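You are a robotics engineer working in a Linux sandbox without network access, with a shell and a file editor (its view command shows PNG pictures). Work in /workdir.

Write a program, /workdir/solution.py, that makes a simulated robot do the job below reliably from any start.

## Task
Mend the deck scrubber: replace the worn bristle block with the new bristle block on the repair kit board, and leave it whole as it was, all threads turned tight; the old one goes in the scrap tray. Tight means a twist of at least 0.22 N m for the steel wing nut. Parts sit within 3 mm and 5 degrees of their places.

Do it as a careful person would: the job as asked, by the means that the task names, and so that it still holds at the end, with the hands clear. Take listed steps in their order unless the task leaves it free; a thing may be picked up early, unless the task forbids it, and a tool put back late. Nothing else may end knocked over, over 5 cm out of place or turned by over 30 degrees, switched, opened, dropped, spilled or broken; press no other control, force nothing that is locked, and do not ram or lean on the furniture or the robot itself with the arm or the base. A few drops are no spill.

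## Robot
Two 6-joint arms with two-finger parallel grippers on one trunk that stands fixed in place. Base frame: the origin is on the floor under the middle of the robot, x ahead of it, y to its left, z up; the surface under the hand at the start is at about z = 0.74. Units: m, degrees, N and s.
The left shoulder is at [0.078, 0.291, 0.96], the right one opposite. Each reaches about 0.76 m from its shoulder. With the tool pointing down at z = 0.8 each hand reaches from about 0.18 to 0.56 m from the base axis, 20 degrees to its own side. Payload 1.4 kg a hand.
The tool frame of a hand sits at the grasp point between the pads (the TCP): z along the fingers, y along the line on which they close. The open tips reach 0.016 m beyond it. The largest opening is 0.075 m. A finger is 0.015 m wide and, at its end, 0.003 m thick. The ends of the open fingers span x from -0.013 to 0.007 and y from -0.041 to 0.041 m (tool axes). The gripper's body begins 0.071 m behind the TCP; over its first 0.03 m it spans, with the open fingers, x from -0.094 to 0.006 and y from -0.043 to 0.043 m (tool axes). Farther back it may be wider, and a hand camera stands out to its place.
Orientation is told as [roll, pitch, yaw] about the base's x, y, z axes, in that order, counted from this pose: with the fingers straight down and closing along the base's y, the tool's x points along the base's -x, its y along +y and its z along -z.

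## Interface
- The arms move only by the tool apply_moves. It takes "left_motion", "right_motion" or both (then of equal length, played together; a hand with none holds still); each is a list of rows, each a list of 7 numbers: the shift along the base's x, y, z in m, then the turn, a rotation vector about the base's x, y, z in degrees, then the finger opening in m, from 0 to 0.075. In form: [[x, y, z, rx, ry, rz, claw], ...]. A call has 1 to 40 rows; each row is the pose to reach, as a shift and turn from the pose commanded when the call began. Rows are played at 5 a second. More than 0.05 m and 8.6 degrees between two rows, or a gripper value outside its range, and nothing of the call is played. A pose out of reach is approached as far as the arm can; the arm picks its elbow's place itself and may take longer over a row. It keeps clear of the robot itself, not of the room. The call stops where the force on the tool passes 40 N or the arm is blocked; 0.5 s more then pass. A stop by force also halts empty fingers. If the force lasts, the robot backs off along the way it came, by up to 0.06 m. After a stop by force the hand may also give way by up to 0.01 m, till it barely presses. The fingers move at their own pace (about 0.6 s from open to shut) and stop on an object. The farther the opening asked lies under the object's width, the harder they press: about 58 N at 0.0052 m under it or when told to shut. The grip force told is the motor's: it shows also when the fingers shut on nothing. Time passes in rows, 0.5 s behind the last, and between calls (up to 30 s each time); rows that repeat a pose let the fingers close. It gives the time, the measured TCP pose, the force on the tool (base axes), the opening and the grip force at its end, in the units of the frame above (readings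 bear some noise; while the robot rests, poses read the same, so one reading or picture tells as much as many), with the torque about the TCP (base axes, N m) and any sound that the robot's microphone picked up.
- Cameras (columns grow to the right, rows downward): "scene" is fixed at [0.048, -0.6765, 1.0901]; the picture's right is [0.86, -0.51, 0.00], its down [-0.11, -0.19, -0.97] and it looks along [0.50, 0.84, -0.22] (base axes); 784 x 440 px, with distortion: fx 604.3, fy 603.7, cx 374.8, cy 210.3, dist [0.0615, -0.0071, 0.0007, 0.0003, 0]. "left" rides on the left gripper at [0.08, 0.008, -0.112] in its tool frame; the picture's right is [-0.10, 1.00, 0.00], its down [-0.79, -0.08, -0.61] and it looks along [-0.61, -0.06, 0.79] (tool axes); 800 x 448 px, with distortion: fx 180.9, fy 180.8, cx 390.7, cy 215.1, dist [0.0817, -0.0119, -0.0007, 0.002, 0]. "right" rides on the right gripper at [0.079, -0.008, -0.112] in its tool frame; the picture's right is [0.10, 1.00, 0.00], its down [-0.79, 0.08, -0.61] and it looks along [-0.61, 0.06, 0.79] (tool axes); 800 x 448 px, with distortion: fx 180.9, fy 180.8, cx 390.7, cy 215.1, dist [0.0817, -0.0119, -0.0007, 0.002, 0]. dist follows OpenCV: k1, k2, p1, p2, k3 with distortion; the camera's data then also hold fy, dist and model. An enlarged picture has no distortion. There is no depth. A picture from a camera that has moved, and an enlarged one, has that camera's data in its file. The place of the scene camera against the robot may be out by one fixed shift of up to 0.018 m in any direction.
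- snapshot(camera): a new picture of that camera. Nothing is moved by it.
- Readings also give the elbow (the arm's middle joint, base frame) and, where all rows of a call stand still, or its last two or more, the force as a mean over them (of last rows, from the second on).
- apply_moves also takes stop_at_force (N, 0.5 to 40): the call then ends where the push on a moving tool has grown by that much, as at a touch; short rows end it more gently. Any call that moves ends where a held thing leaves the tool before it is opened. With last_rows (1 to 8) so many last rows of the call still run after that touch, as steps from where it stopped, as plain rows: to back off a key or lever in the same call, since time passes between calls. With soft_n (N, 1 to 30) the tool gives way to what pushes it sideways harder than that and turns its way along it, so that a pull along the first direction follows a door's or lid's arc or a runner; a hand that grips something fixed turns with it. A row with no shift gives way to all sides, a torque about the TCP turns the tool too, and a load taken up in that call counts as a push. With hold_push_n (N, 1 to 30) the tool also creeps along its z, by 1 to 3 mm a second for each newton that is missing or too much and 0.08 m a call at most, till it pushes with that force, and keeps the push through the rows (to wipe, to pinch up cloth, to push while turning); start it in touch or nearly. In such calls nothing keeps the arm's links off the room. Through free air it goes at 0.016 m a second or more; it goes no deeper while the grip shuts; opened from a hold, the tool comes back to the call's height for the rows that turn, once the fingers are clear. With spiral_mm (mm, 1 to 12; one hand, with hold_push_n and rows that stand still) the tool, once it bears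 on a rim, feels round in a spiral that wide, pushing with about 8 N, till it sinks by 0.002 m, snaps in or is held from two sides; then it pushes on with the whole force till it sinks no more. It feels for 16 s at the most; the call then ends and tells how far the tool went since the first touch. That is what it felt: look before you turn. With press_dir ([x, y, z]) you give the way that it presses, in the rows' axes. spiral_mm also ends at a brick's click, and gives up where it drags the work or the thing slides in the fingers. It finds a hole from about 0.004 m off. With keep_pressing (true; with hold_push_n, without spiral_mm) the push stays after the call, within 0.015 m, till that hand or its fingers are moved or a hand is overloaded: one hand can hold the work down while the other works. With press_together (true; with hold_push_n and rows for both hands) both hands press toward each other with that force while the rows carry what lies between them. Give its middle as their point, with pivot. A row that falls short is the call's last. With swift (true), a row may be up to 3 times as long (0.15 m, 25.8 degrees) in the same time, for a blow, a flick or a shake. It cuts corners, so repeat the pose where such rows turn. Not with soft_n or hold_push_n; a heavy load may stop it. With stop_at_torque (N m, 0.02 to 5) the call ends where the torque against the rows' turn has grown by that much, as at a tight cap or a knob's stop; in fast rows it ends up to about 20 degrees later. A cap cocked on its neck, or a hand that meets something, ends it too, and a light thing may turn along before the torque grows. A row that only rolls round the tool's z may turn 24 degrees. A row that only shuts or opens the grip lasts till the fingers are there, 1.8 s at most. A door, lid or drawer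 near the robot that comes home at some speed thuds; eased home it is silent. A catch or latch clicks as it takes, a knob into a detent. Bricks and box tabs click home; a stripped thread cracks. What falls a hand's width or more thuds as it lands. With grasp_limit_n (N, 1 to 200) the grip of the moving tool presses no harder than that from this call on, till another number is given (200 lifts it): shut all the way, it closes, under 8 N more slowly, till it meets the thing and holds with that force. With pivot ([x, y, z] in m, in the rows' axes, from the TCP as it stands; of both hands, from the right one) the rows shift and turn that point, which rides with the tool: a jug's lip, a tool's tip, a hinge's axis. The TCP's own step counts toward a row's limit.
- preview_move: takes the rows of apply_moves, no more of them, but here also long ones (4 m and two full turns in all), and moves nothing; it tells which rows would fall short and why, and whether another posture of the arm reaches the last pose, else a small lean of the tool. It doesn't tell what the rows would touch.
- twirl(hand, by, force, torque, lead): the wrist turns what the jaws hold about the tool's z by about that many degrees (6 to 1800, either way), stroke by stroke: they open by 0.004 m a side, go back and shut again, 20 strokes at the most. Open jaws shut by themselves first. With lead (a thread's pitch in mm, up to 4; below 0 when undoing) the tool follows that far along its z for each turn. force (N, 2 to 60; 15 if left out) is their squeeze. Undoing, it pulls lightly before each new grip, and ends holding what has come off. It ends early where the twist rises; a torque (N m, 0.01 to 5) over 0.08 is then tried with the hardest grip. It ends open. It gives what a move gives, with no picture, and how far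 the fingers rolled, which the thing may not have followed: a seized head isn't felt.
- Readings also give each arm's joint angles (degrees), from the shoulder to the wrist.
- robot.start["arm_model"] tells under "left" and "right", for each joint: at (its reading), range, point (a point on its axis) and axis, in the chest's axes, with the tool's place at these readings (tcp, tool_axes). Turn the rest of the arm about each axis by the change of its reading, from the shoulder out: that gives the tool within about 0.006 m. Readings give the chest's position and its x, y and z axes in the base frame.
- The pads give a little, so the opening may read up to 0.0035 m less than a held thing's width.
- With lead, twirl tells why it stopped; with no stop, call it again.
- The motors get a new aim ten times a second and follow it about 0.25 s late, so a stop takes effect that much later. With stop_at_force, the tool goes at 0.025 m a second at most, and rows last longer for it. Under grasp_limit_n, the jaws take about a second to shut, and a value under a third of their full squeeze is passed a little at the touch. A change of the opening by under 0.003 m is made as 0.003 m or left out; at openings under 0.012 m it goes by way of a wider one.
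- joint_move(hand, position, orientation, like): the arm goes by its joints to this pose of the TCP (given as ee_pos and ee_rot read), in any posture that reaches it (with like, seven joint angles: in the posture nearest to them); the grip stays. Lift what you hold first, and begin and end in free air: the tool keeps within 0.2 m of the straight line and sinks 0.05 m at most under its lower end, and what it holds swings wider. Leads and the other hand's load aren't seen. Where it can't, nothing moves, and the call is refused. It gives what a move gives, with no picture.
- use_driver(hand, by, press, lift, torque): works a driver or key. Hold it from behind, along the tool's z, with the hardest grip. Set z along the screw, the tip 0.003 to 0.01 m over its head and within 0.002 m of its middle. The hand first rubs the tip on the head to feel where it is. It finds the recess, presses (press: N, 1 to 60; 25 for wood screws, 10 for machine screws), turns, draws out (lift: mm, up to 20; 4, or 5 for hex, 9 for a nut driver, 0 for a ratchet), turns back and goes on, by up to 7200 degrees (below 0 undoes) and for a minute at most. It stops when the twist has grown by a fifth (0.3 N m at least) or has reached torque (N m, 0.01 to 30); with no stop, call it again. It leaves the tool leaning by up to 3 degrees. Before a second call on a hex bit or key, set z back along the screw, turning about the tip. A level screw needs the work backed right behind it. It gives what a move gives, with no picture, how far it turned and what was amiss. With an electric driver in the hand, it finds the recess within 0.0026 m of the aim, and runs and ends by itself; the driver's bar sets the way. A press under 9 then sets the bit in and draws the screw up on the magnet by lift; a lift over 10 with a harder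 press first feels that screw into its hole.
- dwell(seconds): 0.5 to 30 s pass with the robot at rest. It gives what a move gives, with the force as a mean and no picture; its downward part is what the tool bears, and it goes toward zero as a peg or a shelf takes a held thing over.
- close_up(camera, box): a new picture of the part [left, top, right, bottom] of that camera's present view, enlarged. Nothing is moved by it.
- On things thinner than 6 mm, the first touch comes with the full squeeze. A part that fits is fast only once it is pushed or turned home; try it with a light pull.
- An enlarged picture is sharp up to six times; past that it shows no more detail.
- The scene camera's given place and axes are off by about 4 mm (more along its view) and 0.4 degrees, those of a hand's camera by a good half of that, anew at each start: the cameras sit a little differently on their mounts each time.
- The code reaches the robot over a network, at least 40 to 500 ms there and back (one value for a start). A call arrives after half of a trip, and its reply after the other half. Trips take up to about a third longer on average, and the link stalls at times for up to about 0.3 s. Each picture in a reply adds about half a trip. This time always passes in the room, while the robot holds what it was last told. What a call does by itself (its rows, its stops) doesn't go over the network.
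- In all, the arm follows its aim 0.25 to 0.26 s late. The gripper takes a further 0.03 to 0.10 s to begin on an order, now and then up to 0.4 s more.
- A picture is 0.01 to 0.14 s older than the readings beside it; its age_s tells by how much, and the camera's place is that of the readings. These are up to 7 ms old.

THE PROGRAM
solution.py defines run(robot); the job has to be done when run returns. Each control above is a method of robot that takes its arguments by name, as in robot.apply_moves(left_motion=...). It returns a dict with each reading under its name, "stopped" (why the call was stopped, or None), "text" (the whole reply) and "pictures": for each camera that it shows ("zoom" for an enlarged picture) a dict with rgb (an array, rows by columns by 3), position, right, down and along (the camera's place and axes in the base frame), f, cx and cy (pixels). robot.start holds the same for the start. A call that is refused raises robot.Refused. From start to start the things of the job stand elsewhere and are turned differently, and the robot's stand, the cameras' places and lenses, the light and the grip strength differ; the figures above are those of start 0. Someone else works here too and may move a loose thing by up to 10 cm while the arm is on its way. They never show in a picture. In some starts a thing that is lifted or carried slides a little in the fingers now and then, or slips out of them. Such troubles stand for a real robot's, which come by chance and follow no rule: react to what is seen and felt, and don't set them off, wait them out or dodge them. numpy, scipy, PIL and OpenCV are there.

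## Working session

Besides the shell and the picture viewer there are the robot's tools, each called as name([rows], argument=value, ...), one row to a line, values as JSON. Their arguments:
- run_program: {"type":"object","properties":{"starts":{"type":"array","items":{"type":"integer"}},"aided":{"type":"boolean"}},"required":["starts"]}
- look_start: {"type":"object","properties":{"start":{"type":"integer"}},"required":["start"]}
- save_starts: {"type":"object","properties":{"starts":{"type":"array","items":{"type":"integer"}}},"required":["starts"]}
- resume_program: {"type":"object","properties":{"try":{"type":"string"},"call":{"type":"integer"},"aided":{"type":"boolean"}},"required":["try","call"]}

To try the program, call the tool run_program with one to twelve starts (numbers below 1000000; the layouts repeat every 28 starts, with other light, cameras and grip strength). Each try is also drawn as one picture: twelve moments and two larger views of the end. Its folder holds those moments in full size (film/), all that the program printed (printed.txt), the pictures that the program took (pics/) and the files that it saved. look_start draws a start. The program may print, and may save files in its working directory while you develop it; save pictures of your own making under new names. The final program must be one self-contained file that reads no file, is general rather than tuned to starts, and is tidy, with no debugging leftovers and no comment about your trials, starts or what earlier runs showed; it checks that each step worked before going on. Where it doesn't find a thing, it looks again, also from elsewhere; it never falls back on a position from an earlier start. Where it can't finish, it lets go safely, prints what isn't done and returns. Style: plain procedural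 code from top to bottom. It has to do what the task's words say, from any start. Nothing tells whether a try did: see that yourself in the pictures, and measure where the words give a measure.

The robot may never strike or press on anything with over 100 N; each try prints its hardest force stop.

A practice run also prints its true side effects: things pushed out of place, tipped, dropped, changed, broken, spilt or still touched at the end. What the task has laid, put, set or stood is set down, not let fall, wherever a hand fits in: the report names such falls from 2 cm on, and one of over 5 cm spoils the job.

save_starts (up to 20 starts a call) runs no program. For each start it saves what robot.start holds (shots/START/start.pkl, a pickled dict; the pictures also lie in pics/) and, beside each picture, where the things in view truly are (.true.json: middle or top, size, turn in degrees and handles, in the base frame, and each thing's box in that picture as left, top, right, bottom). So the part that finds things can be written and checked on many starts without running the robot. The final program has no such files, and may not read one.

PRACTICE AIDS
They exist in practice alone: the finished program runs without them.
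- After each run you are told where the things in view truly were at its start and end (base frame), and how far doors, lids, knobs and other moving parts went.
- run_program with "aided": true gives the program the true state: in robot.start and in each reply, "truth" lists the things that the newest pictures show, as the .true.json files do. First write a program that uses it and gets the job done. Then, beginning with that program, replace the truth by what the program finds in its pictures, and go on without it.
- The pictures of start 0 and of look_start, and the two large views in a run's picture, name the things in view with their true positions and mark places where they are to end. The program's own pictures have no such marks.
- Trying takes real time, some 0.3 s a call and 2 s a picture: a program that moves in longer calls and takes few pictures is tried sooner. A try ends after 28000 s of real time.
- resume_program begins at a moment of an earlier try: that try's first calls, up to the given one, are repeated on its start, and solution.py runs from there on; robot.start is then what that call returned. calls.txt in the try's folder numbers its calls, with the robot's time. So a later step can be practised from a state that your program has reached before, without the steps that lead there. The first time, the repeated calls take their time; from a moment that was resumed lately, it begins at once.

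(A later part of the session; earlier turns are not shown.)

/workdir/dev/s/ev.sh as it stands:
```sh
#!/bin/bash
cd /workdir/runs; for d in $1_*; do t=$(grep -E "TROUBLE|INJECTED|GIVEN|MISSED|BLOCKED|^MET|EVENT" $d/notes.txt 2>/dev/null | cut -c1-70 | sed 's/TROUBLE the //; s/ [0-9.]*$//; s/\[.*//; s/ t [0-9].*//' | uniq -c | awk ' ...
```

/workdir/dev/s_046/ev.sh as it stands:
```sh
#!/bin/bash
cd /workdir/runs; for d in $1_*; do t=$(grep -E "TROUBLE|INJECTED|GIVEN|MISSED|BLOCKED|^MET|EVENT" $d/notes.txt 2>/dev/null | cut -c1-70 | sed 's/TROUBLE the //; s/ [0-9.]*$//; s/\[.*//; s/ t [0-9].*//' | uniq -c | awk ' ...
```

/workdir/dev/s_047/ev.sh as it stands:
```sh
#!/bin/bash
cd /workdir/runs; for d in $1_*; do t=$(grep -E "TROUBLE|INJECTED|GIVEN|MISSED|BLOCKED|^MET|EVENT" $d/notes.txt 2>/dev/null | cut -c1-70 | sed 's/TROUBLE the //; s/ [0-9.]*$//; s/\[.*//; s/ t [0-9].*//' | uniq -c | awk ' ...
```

run_program(starts=[50020,50021,50022,50023,50024,50025,50026,50027,50028,50029,50030,50031])

```text
start 50020: the program ran to its end; ended at 1077 s after 734 calls; force stops 0; side effects: none; picture: runs/048_start50020/film.png
truly, at the start (base frame, m): bristle block middle [0.51, 0.134, 0.787], turned -90.0 degrees; bristle block middle [0.51, 0.078, 0.787], turned -90.0 degrees; bristle block middle [0.518, -0.201, 0.775], turned 115.0 degrees; bristle block middle [0.51, -0.034, 0.787], turned -90.0 degrees; clamp bar middle [0.476, 0.05, 0.772], turned -90.0 degrees; steel wing nut middle [0.476, 0.05, 0.788], turned -90.0 degrees; worn bristle block middle [0.51, 0.022, 0.778], turned -90.0 degrees; scrap top [0.505, 0.285, 0.753], turned -90.0 degrees; scrubber holder middle [0.497, 0.05, 0.769], turned -90.0 degrees; repair kit board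 middle [0.49, 0.05, 0.747], turned -90.0 degrees; scrap tray middle [0.505, 0.285, 0.763], turned -90.0 degrees
truly, at the end (base frame, m): bristle block middle [0.51, 0.135, 0.787], turned -90.0 degrees; bristle block middle [0.509, 0.079, 0.787], turned -91.0 degrees; bristle block middle [0.509, 0.022, 0.787], turned -90.0 degrees; bristle block middle [0.509, -0.033, 0.787], turned -91.0 degrees; clamp bar middle [0.475, 0.05, 0.772], turned -90.0 degrees; steel wing nut middle [0.476, 0.051, 0.788], turned 7.0 degrees; worn bristle block middle [0.509, 0.283, 0.77], turned -90.0 degrees; scrap top [0.505, 0.285, 0.753], turned -90.0 degrees; scrap tray middle [0.505, 0.285, 0.763], turned -90.0 degrees; blue work t-shirt middle [0.457, -0.553, 0.784], its own corners (two of the hem, then the upper outer ends) [[0.466, -0.647, 0.743], [0.439, -0.543, 0.742], [0.586, -0.634, 0.752], [0.398, -0.622, 0.741]], the middle of its top edge [0.49, -0.443, 0.745], 12% lying open; scrubber holder middle [0.497, 0.051, 0.769], turned -91.0 degrees; repair kit board middle [0.49, 0.05, 0.747], turned -90.0 degrees
The wing nut is tight: it withstands 0.62 N m.

start 50021: the program ran to its end; ended at 1403 s after 733 calls; force stops 0; side effects: none; picture: runs/048_start50021/film.png
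truly, at the start (base frame, m): bristle block middle [0.51, 0.134, 0.787], turned -90.0 degrees; bristle block middle [0.51, 0.078, 0.787], turned -90.0 degrees; bristle block middle [0.586, -0.182, 0.775], turned 124.0 degrees; bristle block middle [0.51, -0.034, 0.787], turned -90.0 degrees; clamp bar middle [0.476, 0.05, 0.772], turned -90.0 degrees; steel wing nut middle [0.476, 0.05, 0.788], turned -90.0 degrees; worn bristle block middle [0.51, 0.022, 0.778], turned -90.0 degrees; scrap top [0.505, 0.285, 0.753], turned -90.0 degrees; scrubber holder middle [0.497, 0.05, 0.769], turned -90.0 degrees; repair kit board middle [0.49, 0.05, 0.747], turned -90.0 degrees; scrap tray middle [0.505, 0.285, 0.763], turned -90.0 degrees
truly, at the end (base frame, m): bristle block middle [0.51, 0.134, 0.787], turned -90.0 degrees; bristle block middle [0.509, 0.079, 0.787], turned -91.0 degrees; bristle block middle [0.509, 0.021, 0.787], turned -90.0 degrees; bristle block middle [0.509, -0.034, 0.787], turned -90.0 degrees; clamp bar middle [0.475, 0.049, 0.772], turned -90.0 degrees; steel wing nut middle [0.476, 0.05, 0.788], turned 7.0 degrees; worn bristle block middle [0.503, 0.288, 0.77], turned -87.0 degrees; scrap top [0.505, 0.285, 0.753], turned -90.0 degrees; scrap tray middle [0.505, 0.285, 0.763], turned -90.0 degrees; blue work t-shirt middle [0.457, -0.553, 0.784], its own corners (two of the hem, then the upper outer ends) [[0.466, -0.647, 0.743], [0.439, -0.543, 0.742], [0.586, -0.634, 0.752], [0.398, -0.622, 0.741]], the middle of its top edge [0.49, -0.443, 0.745], 12% lying open; scrubber holder middle [0.497, 0.05, 0.769], turned -91.0 degrees; repair kit board middle [0.49, 0.05, 0.747], turned -90.0 degrees
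The wing nut is tight: it withstands 0.67 N m.

start 50022: the program ran to its end; ended at 1138 s after 786 calls; force stops 0; side effects: none; picture: runs/048_start50022/film.png
truly, at the start (base frame, m): bristle block middle [0.51, 0.134, 0.787], turned -90.0 degrees; bristle block middle [0.51, 0.078, 0.787], turned -90.0 degrees; bristle block middle [0.559, -0.199, 0.775], turned 172.0 degrees; bristle block middle [0.51, -0.034, 0.787], turned -90.0 degrees; clamp bar middle [0.476, 0.05, 0.772], turned -90.0 degrees; steel wing nut middle [0.476, 0.05, 0.788], turned -90.0 degrees; worn bristle block middle [0.51, 0.022, 0.778], turned -90.0 degrees; scrap top [0.505, 0.285, 0.753], turned -90.0 degrees; scrap tray middle [0.505, 0.285, 0.763], turned -90.0 degrees; scrubber holder middle [0.497, 0.05, 0.769], turned -90.0 degrees; repair kit board middle [0.49, 0.05, 0.747], turned -90.0 degrees
truly, at the end (base frame, m): bristle block middle [0.51, 0.134, 0.787], turned -90.0 degrees; bristle block middle [0.51, 0.078, 0.787], turned -91.0 degrees; bristle block middle [0.509, 0.021, 0.787], turned -90.0 degrees; bristle block middle [0.509, -0.034, 0.787], turned -91.0 degrees; clamp bar middle [0.475, 0.049, 0.772], turned -90.0 degrees; steel wing nut middle [0.476, 0.05, 0.788], turned 8.0 degrees; worn bristle block middle [0.519, 0.28, 0.77], turned -93.0 degrees; scrap top [0.505, 0.285, 0.753], turned -90.0 degrees; scrap tray middle [0.505, 0.285, 0.763], turned -90.0 degrees; blue work t-shirt middle [0.457, -0.553, 0.784], its own corners (two of the hem, then the upper outer ends) [[0.466, -0.647, 0.743], [0.439, -0.543, 0.742], [0.586, -0.634, 0.752], [0.398, -0.622, 0.741]], the middle of its top edge [0.49, -0.443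, 0.745], 12% lying open; scrubber holder middle [0.497, 0.05, 0.769], turned -90.0 degrees; repair kit board middle [0.49, 0.05, 0.747], turned -90.0 degrees
Taking up the step again, because the clamp bar slipped out of the fingers.
Taking up the step again, because the clamp bar slipped out of the fingers.
Taking up the step again, because the clamp bar slipped out of the fingers.
The wing nut is tight: it withstands 0.72 N m.

start 50023: the program ran to its end; ended at 1344 s after 711 calls; force stops 0; side effects: none; picture: runs/048_start50023/film.png
truly, at the start (base frame, m): bristle block middle [0.51, 0.134, 0.787], turned -90.0 degrees; bristle block middle [0.51, 0.078, 0.787], turned -90.0 degrees; bristle block middle [0.589, -0.181, 0.775], turned 32.0 degrees; bristle block middle [0.51, -0.034, 0.787], turned -90.0 degrees; clamp bar middle [0.476, 0.05, 0.772], turned -90.0 degrees; steel wing nut middle [0.476, 0.05, 0.788], turned -90.0 degrees; worn bristle block middle [0.51, 0.022, 0.778], turned -90.0 degrees; scrap top [0.505, 0.285, 0.753], turned -90.0 degrees; scrubber holder middle [0.497, 0.05, 0.769], turned -90.0 degrees; repair kit board middle [0.49, 0.05, 0.747], turned -90.0 degrees; scrap tray middle [0.505, 0.285, 0.763], turned -90.0 degrees
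truly, at the end (base frame, m): bristle block middle [0.51, 0.134, 0.787], turned -90.0 degrees; bristle block middle [0.51, 0.079, 0.787], turned -91.0 degrees; bristle block middle [0.509, 0.022, 0.787], turned -91.0 degrees; bristle block middle [0.509, -0.034, 0.787], turned -91.0 degrees; clamp bar middle [0.476, 0.05, 0.772], turned -90.0 degrees; steel wing nut middle [0.476, 0.051, 0.788], turned 10.0 degrees; worn bristle block middle [0.503, 0.282, 0.77], turned -87.0 degrees; scrap top [0.505, 0.285, 0.753], turned -90.0 degrees; scrap tray middle [0.505, 0.285, 0.763], turned -90.0 degrees; blue work t-shirt middle [0.457, -0.553, 0.784], its own corners (two of the hem, then the upper outer ends) [[0.466, -0.647, 0.743], [0.439, -0.543, 0.742], [0.586, -0.634, 0.752], [0.398, -0.622, 0.741]], the middle of its top edge [0.49, -0.443, 0.745], 12% lying open; scrubber holder middle [0.497, 0.051, 0.769], turned -91.0 degrees; repair kit board middle [0.49, 0.05, 0.747], turned -90.0 degrees
Taking up the step again, because the new block does not lie where it was put.
The wing nut is tight: it withstands 0.56 N m.

start 50024: the program ran to its end; ended at 1179 s after 758 calls; force stops 0; side effects: none; picture: runs/048_start50024/film.png
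truly, at the start (base frame, m): bristle block middle [0.51, 0.134, 0.787], turned -90.0 degrees; bristle block middle [0.51, 0.078, 0.787], turned -90.0 degrees; bristle block middle [0.566, -0.185, 0.775], turned 51.0 degrees; bristle block middle [0.51, -0.034, 0.787], turned -90.0 degrees; clamp bar middle [0.476, 0.05, 0.772], turned -90.0 degrees; steel wing nut middle [0.476, 0.05, 0.788], turned -90.0 degrees; worn bristle block middle [0.51, 0.022, 0.778], turned -90.0 degrees; scrap top [0.505, 0.285, 0.753], turned -90.0 degrees; scrubber holder middle [0.497, 0.05, 0.769], turned -90.0 degrees; repair kit board middle [0.49, 0.05, 0.747], turned -90.0 degrees; scrap tray middle [0.505, 0.285, 0.763], turned -90.0 degrees
truly, at the end (base frame, m): bristle block middle [0.524, 0.125, 0.787], turned -89.0 degrees; bristle block middle [0.525, 0.069, 0.787], turned -90.0 degrees; bristle block middle [0.526, 0.012, 0.787], turned -89.0 degrees; bristle block middle [0.526, -0.043, 0.787], turned -89.0 degrees; clamp bar middle [0.492, 0.04, 0.772], turned -89.0 degrees; steel wing nut middle [0.491, 0.04, 0.788], turned 12.0 degrees; worn bristle block middle [0.523, 0.273, 0.77], turned -86.0 degrees; scrap top [0.515, 0.276, 0.753], turned -89.0 degrees; scrap tray middle [0.515, 0.276, 0.763], turned -89.0 degrees; blue work t-shirt middle [0.457, -0.553, 0.784], its own corners (two of the hem, then the upper outer ends) [[0.466, -0.647, 0.743], [0.439, -0.543, 0.742], [0.586, -0.634, 0.752], [0.398, -0.622, 0.741]], the middle of its top edge [0.49, -0.443, 0.745], 12% lying open; scrubber holder middle [0.513, 0.041, 0.769], turned -89.0 degrees; repair kit board middle [0.505, 0.041, 0.747], turned -89.0 degrees
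The wing nut is tight: it withstands 0.69 N m.

start 50025: the program ran to its end; ended at 1093 s after 709 calls; force stops 0; side effects: none; picture: runs/048_start50025/film.png
truly, at the start (base frame, m): bristle block middle [0.407, 0.101, 0.787], turned -45.0 degrees; bristle block middle [0.447, 0.062, 0.787], turned -45.0 degrees; bristle block middle [0.589, -0.146, 0.775], turned -11.0 degrees; bristle block middle [0.526, -0.017, 0.787], turned -45.0 degrees; clamp bar middle [0.443, 0.018, 0.772], turned -45.0 degrees; steel wing nut middle [0.443, 0.018, 0.788], turned -45.0 degrees; worn bristle block middle [0.486, 0.022, 0.778], turned -45.0 degrees; scrap top [0.297, 0.205, 0.753], turned -45.0 degrees; scrap tray middle [0.297, 0.205, 0.763], turned -45.0 degrees; scrubber holder middle [0.458, 0.033, 0.769], turned -45.0 degrees; repair kit board middle [0.453, 0.028, 0.747], turned -45.0 degrees
truly, at the end (base frame, m): bristle block middle [0.407, 0.102, 0.787], turned -45.0 degrees; bristle block middle [0.446, 0.063, 0.787], turned -46.0 degrees; bristle block middle [0.486, 0.022, 0.787], turned -45.0 degrees; bristle block middle [0.525, -0.017, 0.787], turned -45.0 degrees; clamp bar middle [0.442, 0.018, 0.772], turned -45.0 degrees; steel wing nut middle [0.442, 0.019, 0.788], turned 54.0 degrees; worn bristle block middle [0.294, 0.205, 0.77], turned -45.0 degrees; scrap top [0.297, 0.205, 0.753], turned -45.0 degrees; scrap tray middle [0.297, 0.205, 0.763], turned -45.0 degrees; scrubber holder middle [0.457, 0.034, 0.769], turned -46.0 degrees; repair kit board middle [0.452, 0.028, 0.747], turned -45.0 degrees
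The wing nut is tight: it withstands 0.57 N m.

start 50026: the program ran to its end; ended at 1160 s after 779 calls; force stops 0; side effects: none; picture: runs/048_start50026/film.png
truly, at the start (base frame, m): bristle block middle [0.51, 0.134, 0.787], turned -90.0 degrees; bristle block middle [0.51, 0.078, 0.787], turned -90.0 degrees; bristle block middle [0.495, -0.198, 0.775], turned 78.0 degrees; bristle block middle [0.51, -0.034, 0.787], turned -90.0 degrees; clamp bar middle [0.476, 0.05, 0.772], turned -90.0 degrees; steel wing nut middle [0.476, 0.05, 0.788], turned -90.0 degrees; worn bristle block middle [0.51, 0.022, 0.778], turned -90.0 degrees; scrap top [0.505, 0.285, 0.753], turned -90.0 degrees; blue work t-shirt middle [0.457, -0.553, 0.784], its own corners (two of the hem, then the upper outer ends) [[0.466, -0.647, 0.743], [0.439, -0.543, 0.742], [0.586, -0.634, 0.752], [0.398, -0.622, 0.741]], the middle of its top edge [0.49, -0.443, 0.745], 12% lying open; scrubber holder middle [0.497, 0.05, 0.769], turned -90.0 degrees; scrap tray middle [0.505, 0.285, 0.763], turned -90.0 degrees; repair kit board middle [0.49, 0.05, 0.747], turned -90.0 degrees
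truly, at the end (base frame, m): bristle block middle [0.51, 0.135, 0.787], turned -90.0 degrees; bristle block middle [0.509, 0.079, 0.787], turned -91.0 degrees; bristle block middle [0.509, 0.022, 0.787], turned -90.0 degrees; bristle block middle [0.509, -0.033, 0.787], turned -91.0 degrees; clamp bar middle [0.475, 0.05, 0.772], turned -90.0 degrees; steel wing nut middle [0.476, 0.051, 0.788], turned 7.0 degrees; worn bristle block middle [0.512, 0.279, 0.77], turned -90.0 degrees; scrap top [0.505, 0.285, 0.753], turned -90.0 degrees; scrap tray middle [0.505, 0.285, 0.763], turned -90.0 degrees; blue work t-shirt middle [0.457, -0.553, 0.784], its own corners (two of the hem, then the upper outer ends) [[0.466, -0.647, 0.743], [0.439, -0.543, 0.742], [0.586, -0.634, 0.752], [0.398, -0.622, 0.741]], the middle of its top edge [0.49, -0.443, 0.745], 12% lying open; scrubber holder middle [0.497, 0.051, 0.769], turned -91.0 degrees; repair kit board middle [0.49, 0.05, 0.747], turned -90.0 degrees
The wing nut is tight: it withstands 0.70 N m.

start 50027: the program ran to its end; ended at 1236 s after 735 calls; force stops 0; side effects: none; picture: runs/048_start50027/film.png
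truly, at the start (base frame, m): bristle block middle [0.51, 0.134, 0.787], turned -90.0 degrees; bristle block middle [0.51, 0.078, 0.787], turned -90.0 degrees; bristle block middle [0.587, -0.182, 0.775], turned 62.0 degrees; bristle block middle [0.51, -0.034, 0.787], turned -90.0 degrees; clamp bar middle [0.476, 0.05, 0.772], turned -90.0 degrees; steel wing nut middle [0.476, 0.05, 0.788], turned -90.0 degrees; worn bristle block middle [0.51, 0.022, 0.778], turned -90.0 degrees; scrap top [0.505, 0.285, 0.753], turned -90.0 degrees; scrap tray middle [0.505, 0.285, 0.763], turned -90.0 degrees; scrubber holder middle [0.497, 0.05, 0.769], turned -90.0 degrees; repair kit board middle [0.49, 0.05, 0.747], turned -90.0 degrees
truly, at the end (base frame, m): bristle block middle [0.51, 0.135, 0.787], turned -91.0 degrees; bristle block middle [0.509, 0.079, 0.787], turned -91.0 degrees; bristle block middle [0.508, 0.022, 0.787], turned -90.0 degrees; bristle block middle [0.508, -0.033, 0.787], turned -90.0 degrees; clamp bar middle [0.475, 0.05, 0.772], turned -90.0 degrees; steel wing nut middle [0.475, 0.051, 0.788], turned 10.0 degrees; worn bristle block middle [0.506, 0.282, 0.77], turned -93.0 degrees; scrap top [0.505, 0.285, 0.753], turned -90.0 degrees; scrap tray middle [0.505, 0.285, 0.763], turned -90.0 degrees; blue work t-shirt middle [0.457, -0.553, 0.784], its own corners (two of the hem, then the upper outer ends) [[0.466, -0.647, 0.743], [0.439, -0.543, 0.742], [0.586, -0.634, 0.752], [0.398, -0.622, 0.741]], the middle of its top edge [0.49, -0.443, 0.745], 12% lying open; scrubber holder middle [0.496, 0.051, 0.769], turned -91.0 degrees; repair kit board middle [0.489, 0.05, 0.747], turned -90.0 degrees
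Taking up the step again, because the clamp bar slipped out of the fingers.
The wing nut is tight: it withstands 0.62 N m.

start 50028: the program ran to its end; ended at 1254 s after 705 calls; force stops 0; side effects: none; picture: runs/048_start50028/film.png
truly, at the start (base frame, m): bristle block middle [0.407, 0.101, 0.787], turned -45.0 degrees; bristle block middle [0.447, 0.062, 0.787], turned -45.0 degrees; bristle block middle [0.551, -0.124, 0.775], turned -136.0 degrees; bristle block middle [0.526, -0.017, 0.787], turned -45.0 degrees; clamp bar middle [0.443, 0.018, 0.772], turned -45.0 degrees; steel wing nut middle [0.443, 0.018, 0.788], turned -45.0 degrees; worn bristle block middle [0.486, 0.022, 0.778], turned -45.0 degrees; scrap top [0.297, 0.205, 0.753], turned -45.0 degrees; scrap tray middle [0.297, 0.205, 0.763], turned -45.0 degrees; scrubber holder middle [0.458, 0.033, 0.769], turned -45.0 degrees; repair kit board middle [0.453, 0.028, 0.747], turned -45.0 degrees
truly, at the end (base frame, m): bristle block middle [0.407, 0.103, 0.787], turned -46.0 degrees; bristle block middle [0.446, 0.063, 0.787], turned -46.0 degrees; bristle block middle [0.486, 0.023, 0.787], turned -46.0 degrees; bristle block middle [0.525, -0.017, 0.787], turned -46.0 degrees; clamp bar middle [0.443, 0.019, 0.772], turned -45.0 degrees; steel wing nut middle [0.442, 0.019, 0.788], turned 57.0 degrees; worn bristle block middle [0.285, 0.198, 0.77], turned -45.0 degrees; scrap top [0.297, 0.206, 0.753], turned -45.0 degrees; scrap tray middle [0.297, 0.206, 0.763], turned -45.0 degrees; scrubber holder middle [0.457, 0.034, 0.769], turned -46.0 degrees; repair kit board middle [0.452, 0.029, 0.747], turned -45.0 degrees
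Taking up the step again, because the new block is not where it was.
The wing nut is tight: it withstands 0.69 N m.

start 50029: the program ran to its end; ended at 1272 s after 745 calls; force stops 0; side effects: none; picture: runs/048_start50029/film.png
truly, at the start (base frame, m): bristle block middle [0.51, 0.134, 0.787], turned -90.0 degrees; bristle block middle [0.51, 0.078, 0.787], turned -90.0 degrees; bristle block middle [0.562, -0.224, 0.775], turned 55.0 degrees; bristle block middle [0.51, -0.034, 0.787], turned -90.0 degrees; clamp bar middle [0.476, 0.05, 0.772], turned -90.0 degrees; steel wing nut middle [0.476, 0.05, 0.788], turned -90.0 degrees; worn bristle block middle [0.51, 0.022, 0.778], turned -90.0 degrees; scrap top [0.505, 0.285, 0.753], turned -90.0 degrees; scrap tray middle [0.505, 0.285, 0.763], turned -90.0 degrees; scrubber holder middle [0.497, 0.05, 0.769], turned -90.0 degrees; repair kit board middle [0.49, 0.05, 0.747], turned -90.0 degrees
truly, at the end (base frame, m): bristle block middle [0.51, 0.133, 0.787], turned -90.0 degrees; bristle block middle [0.51, 0.078, 0.787], turned -91.0 degrees; bristle block middle [0.509, 0.021, 0.787], turned -90.0 degrees; bristle block middle [0.509, -0.034, 0.787], turned -90.0 degrees; clamp bar middle [0.475, 0.049, 0.772], turned -90.0 degrees; steel wing nut middle [0.476, 0.05, 0.788], turned 8.0 degrees; worn bristle block middle [0.504, 0.282, 0.77], turned -87.0 degrees; scrap top [0.505, 0.285, 0.753], turned -90.0 degrees; scrap tray middle [0.505, 0.285, 0.763], turned -90.0 degrees; blue work t-shirt middle [0.457, -0.553, 0.784], its own corners (two of the hem, then the upper outer ends) [[0.466, -0.647, 0.743], [0.439, -0.543, 0.742], [0.586, -0.634, 0.752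], [0.398, -0.622, 0.741]], the middle of its top edge [0.49, -0.443, 0.745], 12% lying open; scrubber holder middle [0.497, 0.05, 0.769], turned -91.0 degrees; repair kit board middle [0.49, 0.05, 0.747], turned -90.0 degrees
Taking up the step again, because the new block has slid in the fingers.
The wing nut is tight: it withstands 0.64 N m.

start 50030: the program ran to its end; ended at 395 s after 277 calls; force stops 0; side effects: none; picture: runs/048_start50030/film.png
truly, at the start (base frame, m): bristle block middle [0.51, 0.134, 0.787], turned -90.0 degrees; bristle block middle [0.51, 0.078, 0.787], turned -90.0 degrees; bristle block middle [0.449, -0.2, 0.775], turned 124.0 degrees; bristle block middle [0.51, -0.034, 0.787], turned -90.0 degrees; clamp bar middle [0.476, 0.05, 0.772], turned -90.0 degrees; steel wing nut middle [0.476, 0.05, 0.788], turned -90.0 degrees; worn bristle block middle [0.51, 0.022, 0.778], turned -90.0 degrees; scrap top [0.505, 0.285, 0.753], turned -90.0 degrees; scrap tray middle [0.505, 0.285, 0.763], turned -90.0 degrees; scrubber holder middle [0.497, 0.05, 0.769], turned -90.0 degrees; repair kit board middle [0.49, 0.05, 0.747], turned -90.0 degrees
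truly, at the end (base frame, m): bristle block middle [0.508, 0.133, 0.787], turned -90.0 degrees; bristle block middle [0.507, 0.077, 0.787], turned -91.0 degrees; bristle block middle [0.45, -0.201, 0.775], turned 124.0 degrees; bristle block middle [0.508, -0.035, 0.787], turned -90.0 degrees; clamp bar middle [0.476, 0.05, 0.772], turned -90.0 degrees; steel wing nut middle [0.475, 0.049, 0.788], turned 35.0 degrees; worn bristle block middle [0.509, 0.021, 0.778], turned -90.0 degrees; scrap top [0.504, 0.285, 0.753], turned -90.0 degrees; scrap tray middle [0.504, 0.285, 0.763], turned -90.0 degrees; blue work t-shirt middle [0.457, -0.553, 0.784], its own corners (two of the hem, then the upper outer ends) [[0.466, -0.647, 0.743], [0.439, -0.543, 0.742], [0.586, -0.634, 0.752], [0.398, -0.622, 0.741]], the middle of its top edge [0.49, -0.443, 0.745], 12% lying open; scrubber holder middle [0.496, 0.049, 0.769], turned -90.0 degrees; repair kit board middle [0.49, 0.05, 0.747], turned -90.0 degrees
Taking up the step again, because the left hand does not get where it has to go.
Taking up the step again, because the left hand does not get where it has to go.
Taking up the step again, because the left hand does not get where it has to go.
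Taking up the step again, because the left hand does not get where it has to go.
Taking up the step again, because the left hand does not get where it has to go.
Taking up the step again, because the left hand does not get where it has to go.
Not done, because the left hand does not get where it has to go: take nut off, take bar off, scrap worn block, fit new block, put bar back, put nut back.

start 50031: the program ran to its end; ended at 1151 s after 792 calls; force stops 0; side effects: none; picture: runs/048_start50031/film.png
truly, at the start (base frame, m): bristle block middle [0.51, 0.134, 0.787], turned -90.0 degrees; bristle block middle [0.51, 0.078, 0.787], turned -90.0 degrees; bristle block middle [0.553, -0.152, 0.775], turned -175.0 degrees; bristle block middle [0.51, -0.034, 0.787], turned -90.0 degrees; clamp bar middle [0.476, 0.05, 0.772], turned -90.0 degrees; steel wing nut middle [0.476, 0.05, 0.788], turned -90.0 degrees; worn bristle block middle [0.51, 0.022, 0.778], turned -90.0 degrees; scrap top [0.505, 0.285, 0.753], turned -90.0 degrees; blue work t-shirt middle [0.457, -0.553, 0.784], its own corners (two of the hem, then the upper outer ends) [[0.466, -0.647, 0.743], [0.439, -0.543, 0.742], [0.586, -0.634, 0.752], [0.398, -0.622, 0.741]], the middle of its top edge [0.49, -0.443, 0.745], 12% lying open; scrap tray middle [0.505, 0.285, 0.763], turned -90.0 degrees; scrubber holder middle [0.497, 0.05, 0.769], turned -90.0 degrees; repair kit board middle [0.49, 0.05, 0.747], turned -90.0 degrees
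truly, at the end (base frame, m): bristle block middle [0.51, 0.133, 0.787], turned -90.0 degrees; bristle block middle [0.51, 0.078, 0.787], turned -91.0 degrees; bristle block middle [0.51, 0.021, 0.787], turned -91.0 degrees; bristle block middle [0.509, -0.034, 0.787], turned -91.0 degrees; clamp bar middle [0.477, 0.049, 0.772], turned -90.0 degrees; steel wing nut middle [0.476, 0.05, 0.788], turned 9.0 degrees; worn bristle block middle [0.505, 0.281, 0.77], turned -87.0 degrees; scrap top [0.505, 0.285, 0.753], turned -90.0 degrees; scrap tray middle [0.505, 0.285, 0.763], turned -90.0 degrees; blue work t-shirt middle [0.457, -0.553, 0.784], its own corners (two of the hem, then the upper outer ends) [[0.466, -0.647, 0.743], [0.439, -0.543, 0.742], [0.586, -0.634, 0.752], [0.398, -0.622, 0.741]], the middle of its top edge [0.49, -0.443, 0.745], 12% lying open; scrubber holder middle [0.497, 0.05, 0.769], turned -90.0 degrees; repair kit board middle [0.49, 0.05, 0.747], turned -90.0 degrees
Taking up the step again, because the new block jams in the slot.
The wing nut is tight: it withstands 0.66 N m.
```

```bash
cp /workdir/dev/final_047.py /workdir/solution.py; cd /workdir/dev/s; ./ev.sh 048 600
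```

```text
048_start50020: 
048_start50021: 
048_start50022: 1 EVENT 269 446.1 None stopped in row 7 (left hand): the held thing left;1 clamp bar slipped out of the fingers;1 EVENT 471 649.9 None stopped in row 7 (left hand): the held thing left;1 clamp bar slipped out of the fingers;1 EVENT 525 716.5 None stopped in row 20 (left hand): the held thing lef;1 clamp bar slipped out of the fingers;
048_start50023: 1 new block does not lie where it was put;
048_start50024: 2 MISSED;
048_start50025: 
048_start50026: 
048_start50027: 1 EVENT 483 762.3 None stopped in row 16 (left hand): the held thing lef;1 clamp bar slipped out of the fingers;
048_start50028: 1 new block is not where it was;
048_start50029: 1 new block has slid in the fingers;
048_start50030: 1 BLOCKED;1 left hand does not get where it has to go;1 BLOCKED;1 left hand does not get where it has to go;1 BLOCKED;1 left hand does not get where it has to go;1 BLOCKED;1 left hand does not get where it has to go;1 BLOCKED;1 left hand does not get where it has to go;1 BLOCKED;1 left hand does not get where it has to go;1 BLOCKED;1 left hand does not get where it has to go;1 GIVEN UP the left hand does not get where it has to go;
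048_start50031: 1 new block jams in the slot;
```

```bash
cd /workdir; ls runs | tail -30; ls dev/s; wc -l dev/s/*.py; cat dev/s/mk.sh dev/s/ev.sh dev/s/n.sh
```

```text
046_start79
046_start80
046_start81
046_start82
046_start83
046_start87
047_start1008
047_start1009
047_start1010
047_start1011
047_start1012
047_start1013
047_start1014
047_start1015
047_start1016
047_start1017
047_start1018
047_start1019
048_start50020
048_start50021
048_start50022
048_start50023
048_start50024
048_start50025
048_start50026
048_start50027
048_start50028
048_start50029
048_start50030
048_start50031
0_head.py
a_math.py
b_model.py
c_vision.py
d_arm.py
e_find.py
ed.py
ev.sh
f0_carry.py
f1_nut.py
f2_bar.py
f3_blocks.py
f9_run.py
fin.py
jumps.py
mk.sh
n.sh
off.py
old
ov.py
ovs.py
pre.py
rw.py
t1.py
t10.py
t11.py
t12.py
t13.py
t14.py
t15.py
t16.py
t17.py
t2.py
t3.py
t4.py
t5.py
t6.py
t7.py
t8.py
t9.py
undef.py
x_dbg.py
    10 dev/s/0_head.py
   142 dev/s/a_math.py
    77 dev/s/b_model.py
   229 dev/s/c_vision.py
   249 dev/s/d_arm.py
   213 dev/s/e_find.py
    14 dev/s/ed.py
   111 dev/s/f0_carry.py
   257 dev/s/f1_nut.py
   238 dev/s/f2_bar.py
   266 dev/s/f3_blocks.py
    68 dev/s/f9_run.py
     8 dev/s/fin.py
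    11 dev/s/jumps.py
    16 dev/s/off.py
     3 dev/s/ov.py
     6 dev/s/ovs.py
    27 dev/s/pre.py
     7 dev/s/rw.py
    20 dev/s/t1.py
    16 dev/s/t10.py
     9 dev/s/t11.py
    30 dev/s/t12.py
    18 dev/s/t13.py
    21 dev/s/t14.py
    30 dev/s/t15.py
    15 dev/s/t16.py
    15 dev/s/t17.py
     9 dev/s/t2.py
    16 dev/s/t3.py
    33 dev/s/t4.py
    35 dev/s/t5.py
    32 dev/s/t6.py
    13 dev/s/t7.py
    16 dev/s/t8.py
    16 dev/s/t9.py
    14 dev/s/undef.py
    72 dev/s/x_dbg.py
  2382 total
#!/bin/bash
# mk.sh [run tag] [extra files]
cd /workdir/dev/s; cat a_math.py b_model.py c_vision.py d_arm.py e_find.py f[0-9]_*.py x_dbg.py > /workdir/solution.py
if [ -n "$1" ] && [ ! -f "$1" ]; then echo "RESUME = ('$1', '$2')" >> /workdir/solution.py; grep "CHECKPOINT $2 " /workdir/runs/$1/notes.txt; shift; shift; fi
for f in "$@"; do cat $f >> /workdir/solution.py; done
python3 -m py_compile /workdir/solution.py
#!/bin/bash
cd /workdir/runs; for d in $1_*; do t=$(grep -E "TROUBLE|INJECTED|GIVEN|MISSED|BLOCKED|^MET|EVENT" $d/notes.txt 2>/dev/null | cut -c1-70 | sed 's/TROUBLE the //; s/ [0-9.]*$//; s/\[.*//; s/ t [0-9].*//' | uniq -c | awk '{$1=$1};1' | tr '\n' ';' | cut -c1-${2:-400}); echo "$d: $t"; done
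#!/bin/bash
# n.sh run [from-regex] [width]
sed -n "/${2:-.}/,\$p" /workdir/runs/$1/notes.txt | grep -v '^      #\|^look\|^see wing\|descend\|^stroke wing\|^see \|merit' | cut -c1-${3:-190}
```

```bash
cd /workdir; d=$(ls -d runs/048_start50030*); ls $d; cut -c1-220 $d/notes.txt | tail -90
```

```text
calls.txt
cp_trouble108.pkl
cp_trouble141.pkl
cp_trouble174.pkl
cp_trouble207.pkl
cp_trouble241.pkl
cp_trouble275.pkl
cp_trouble75.pkl
film
film.png
log.pkl
notes.txt
pics
printed.txt
raw.pkl
solution.py
      #62 c179 t258
see wing nut [ -0.42  -0.03  27.86   0.01  -0.   125.87] 0.64
      #63 c179 t258
see wing nut [ -0.85  -0.26  28.57   0.01  -0.01 125.81] 0.69
      #64 c179 t258
   descend [-0.99 -0.38 -0.8 ]
stroke STALL wing_grip from 35.81 turned 125.81 level [-0.87 -0.19 28.45] t 268.8 40:40/0.19/2.7 42:41/0.30/2.7 45:43/0.53/3.1 47:45/0.56/3.4 50:47/0.60/3.7 52:50/0.67/4.3
look left [ 1.24  1.66 -0.17 -0.33 -0.15  0.15] [0.58 0.65 0.66] 803
      #65 c192 t273
see wing nut [ -0.81   0.04  27.73  -0.    -0.   -52.98] 0.6
      #66 c192 t273
see wing nut [ -1.21  -0.37  28.54  -0.    -0.01 -53.07] 0.6
      #67 c192 t273
look left [ 1.6   1.81 -0.23 -0.12  0.85 -0.41] [0.66 0.66 0.65] 795
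      #68 c194 t275
see wing nut [ -0.44   0.68  28.75   0.     0.   127.14] 0.6
      #69 c194 t275
see wing nut [ -0.04   0.93  28.52   0.01   0.01 126.87] 0.63
      #70 c194 t275
   descend [-0.29 -0.2  -1.45]
stroke hub_grip from 36.87 turned 126.87 level [-0.36  0.55 28.45] t 286.3 62:62/0.22/15.6 64:62/0.31/15.6 67:63/0.37/15.6 69:64/0.44/15.6
stroke hub_grip from 36.87 turned 126.87 level [-0.36  0.55 28.45] t 288.2 72:65/0.39/15.6 74:66/0.37/15.8
BLOCKED [ 5.13 -8.35  1.78  3.54  3.78  5.33] r_width: 0.075 right_finger_force: 0.0 right_joint angles: [-6.7, -7.5, 0.0, 110.9, 62.4, 87.3, -7.1] right_elbow: [0.0459, -0.2979, 1.222] left joints allow a turn about the
TROUBLE the left hand does not get where it has to go 294.9
CHECKPOINT trouble207 call 207 t 294.9
look left [-3.03 -1.09  0.32 -0.07 -0.17  0.65] [0.59 0.58 0.61] 414
      #71 c210 t300
see wing nut [ -1.06  -0.17  28.29  -0.    -0.   -53.96] 0.79
      #72 c210 t300
see wing nut [ -1.07  -0.31  28.11  -0.    -0.   -53.92] 0.79
      #73 c210 t300
look left [-0.31 -1.41 -0.92  0.57 -0.11 -0.08] [0.62 0.63 0.63] 899
      #74 c212 t305
see wing nut [ -0.46  -0.07  27.8    0.01  -0.   125.87] 0.63
      #75 c212 t305
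see wing nut [ -0.84  -0.28  28.53   0.01  -0.01 125.89] 0.65
      #76 c212 t305
   descend [ 0.71 -0.08  2.39]
stroke STALL wing_grip from 35.89 turned 125.89 level [-0.85 -0.21 28.45] t 316.9 40:40/0.19/2.7 43:41/0.40/2.9 45:43/0.53/3.1 48:45/0.57/3.4 50:48/0.57/3.7 53:50/0.57/4.1
look left [ 0.54  0.41  0.01 -0.07 -0.23 -0.25] [0.57 0.67 0.67] 800
      #77 c226 t320
see wing nut [ -0.59   0.02  27.7    0.    -0.01 -53.75] 0.64
      #78 c226 t320
see wing nut [ -1.3   -0.51  28.87   0.    -0.01 -53.27] 0.63
      #79 c226 t320
look left [ 2.22  2.43 -0.54 -0.27  0.91 -0.55] [0.62 0.65 0.65] 805
      #80 c228 t323
see wing nut [ -0.41   0.74  28.82   0.    -0.   126.77] 0.61
      #81 c228 t323
see wing nut [ -1.16   0.31  29.23   0.     0.   126.31] 0.6
      #82 c228 t323
   descend [-0.77  0.97  0.34]
stroke hub_grip from 36.31 turned 126.31 level [-1.16  0.09 28.45] t 334.2 61:61/0.32/15.6 64:62/0.44/15.6 66:63/0.43/15.6 69:64/0.50/15.8
stroke hub_grip from 36.31 turned 126.31 level [-1.16  0.09 28.45] t 336.0 71:65/0.54/15.8 74:66/0.55/15.8
BLOCKED [ 5.09 -7.8   2.69  3.47  3.92  5.11] r_width: 0.075 right_finger_force: 0.1 right_joint angles: [-6.7, -7.6, 0.0, 111.0, 62.3, 87.3, -7.1] right_elbow: [0.0447, -0.2978, 1.222] left joints allow a turn about the
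TROUBLE the left hand does not get where it has to go 342.4
CHECKPOINT trouble241 call 241 t 342.4
look left [-3.37 -0.84  1.73  0.48 -0.59  0.98] [0.59 0.58 0.58] 420
      #83 c244 t348
see wing nut [ -1.11  -0.14  28.41   0.    -0.   -54.58] 0.8
      #84 c244 t348
see wing nut [ -1.13  -0.27  28.24   0.01  -0.   -54.64] 0.81
      #85 c244 t348
look left [ 0.65 -1.53 -1.23  0.21  0.14 -0.29] [0.63 0.6  0.62] 900
      #86 c246 t353
see wing nut [ -0.38   0.04  27.74   0.    -0.   125.48] 0.67
      #87 c246 t353
see wing nut [ -0.3    0.09  27.53   0.    -0.   125.55] 0.69
      #88 c246 t353
   descend [-0.49 -0.22 -1.63]
stroke STALL wing_grip from 35.55 turned 125.55 level [-0.55  0.01 28.45] t 363.7 40:40/0.19/2.7 43:42/0.34/2.9 45:43/0.48/3.1 48:46/0.60/3.4 50:48/0.58/3.7 53:50/0.61/4.1
look left [-0.02  0.75 -0.26 -0.26  0.08  0.01] [0.68 0.68 0.68] 801
      #89 c259 t367
see wing nut [ -0.54   0.06  27.7   -0.    -0.01 -53.53] 0.62
      #90 c259 t367
see wing nut [ -1.13  -0.42  28.7   -0.    -0.01 -53.44] 0.64
      #91 c259 t367
look left [ 2.67  2.   -0.34 -0.28  0.93 -0.36] [0.63 0.65 0.64] 802
      #92 c261 t370
see wing nut [ -0.29   0.7   28.72   0.     0.   126.88] 0.61
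      #93 c261 t370
see wing nut [ -0.87   0.32  29.08   0.     0.   126.5 ] 0.62
      #94 c261 t370
   descend [0.3  0.23 0.68]
stroke hub_grip from 36.5 turned 126.5 level [-0.9   0.14 28.45] t 381.8 59:59/0.23/15.6 62:60/0.39/15.6 64:61/0.36/15.6 67:62/0.44/15.6 69:63/0.58/15.6
stroke hub_grip from 36.5 turned 126.5 level [-0.9   0.14 28.45] t 383.7 72:64/0.60/15.8 74:64/0.60/15.8
BLOCKED [11.77 -9.81  7.45  2.77  2.15  7.02] r_width: 0.075 right_finger_force: 0.0 right_joint angles: [-6.7, -7.6, 0.0, 111.1, 62.3, 87.3, -7.1] right_elbow: [0.0447, -0.2978, 1.222] left joints allow a turn about the
TROUBLE the left hand does not get where it has to go 390.4
CHECKPOINT trouble275 call 275 t 390.4
GIVEN UP the left hand does not get where it has to go
```

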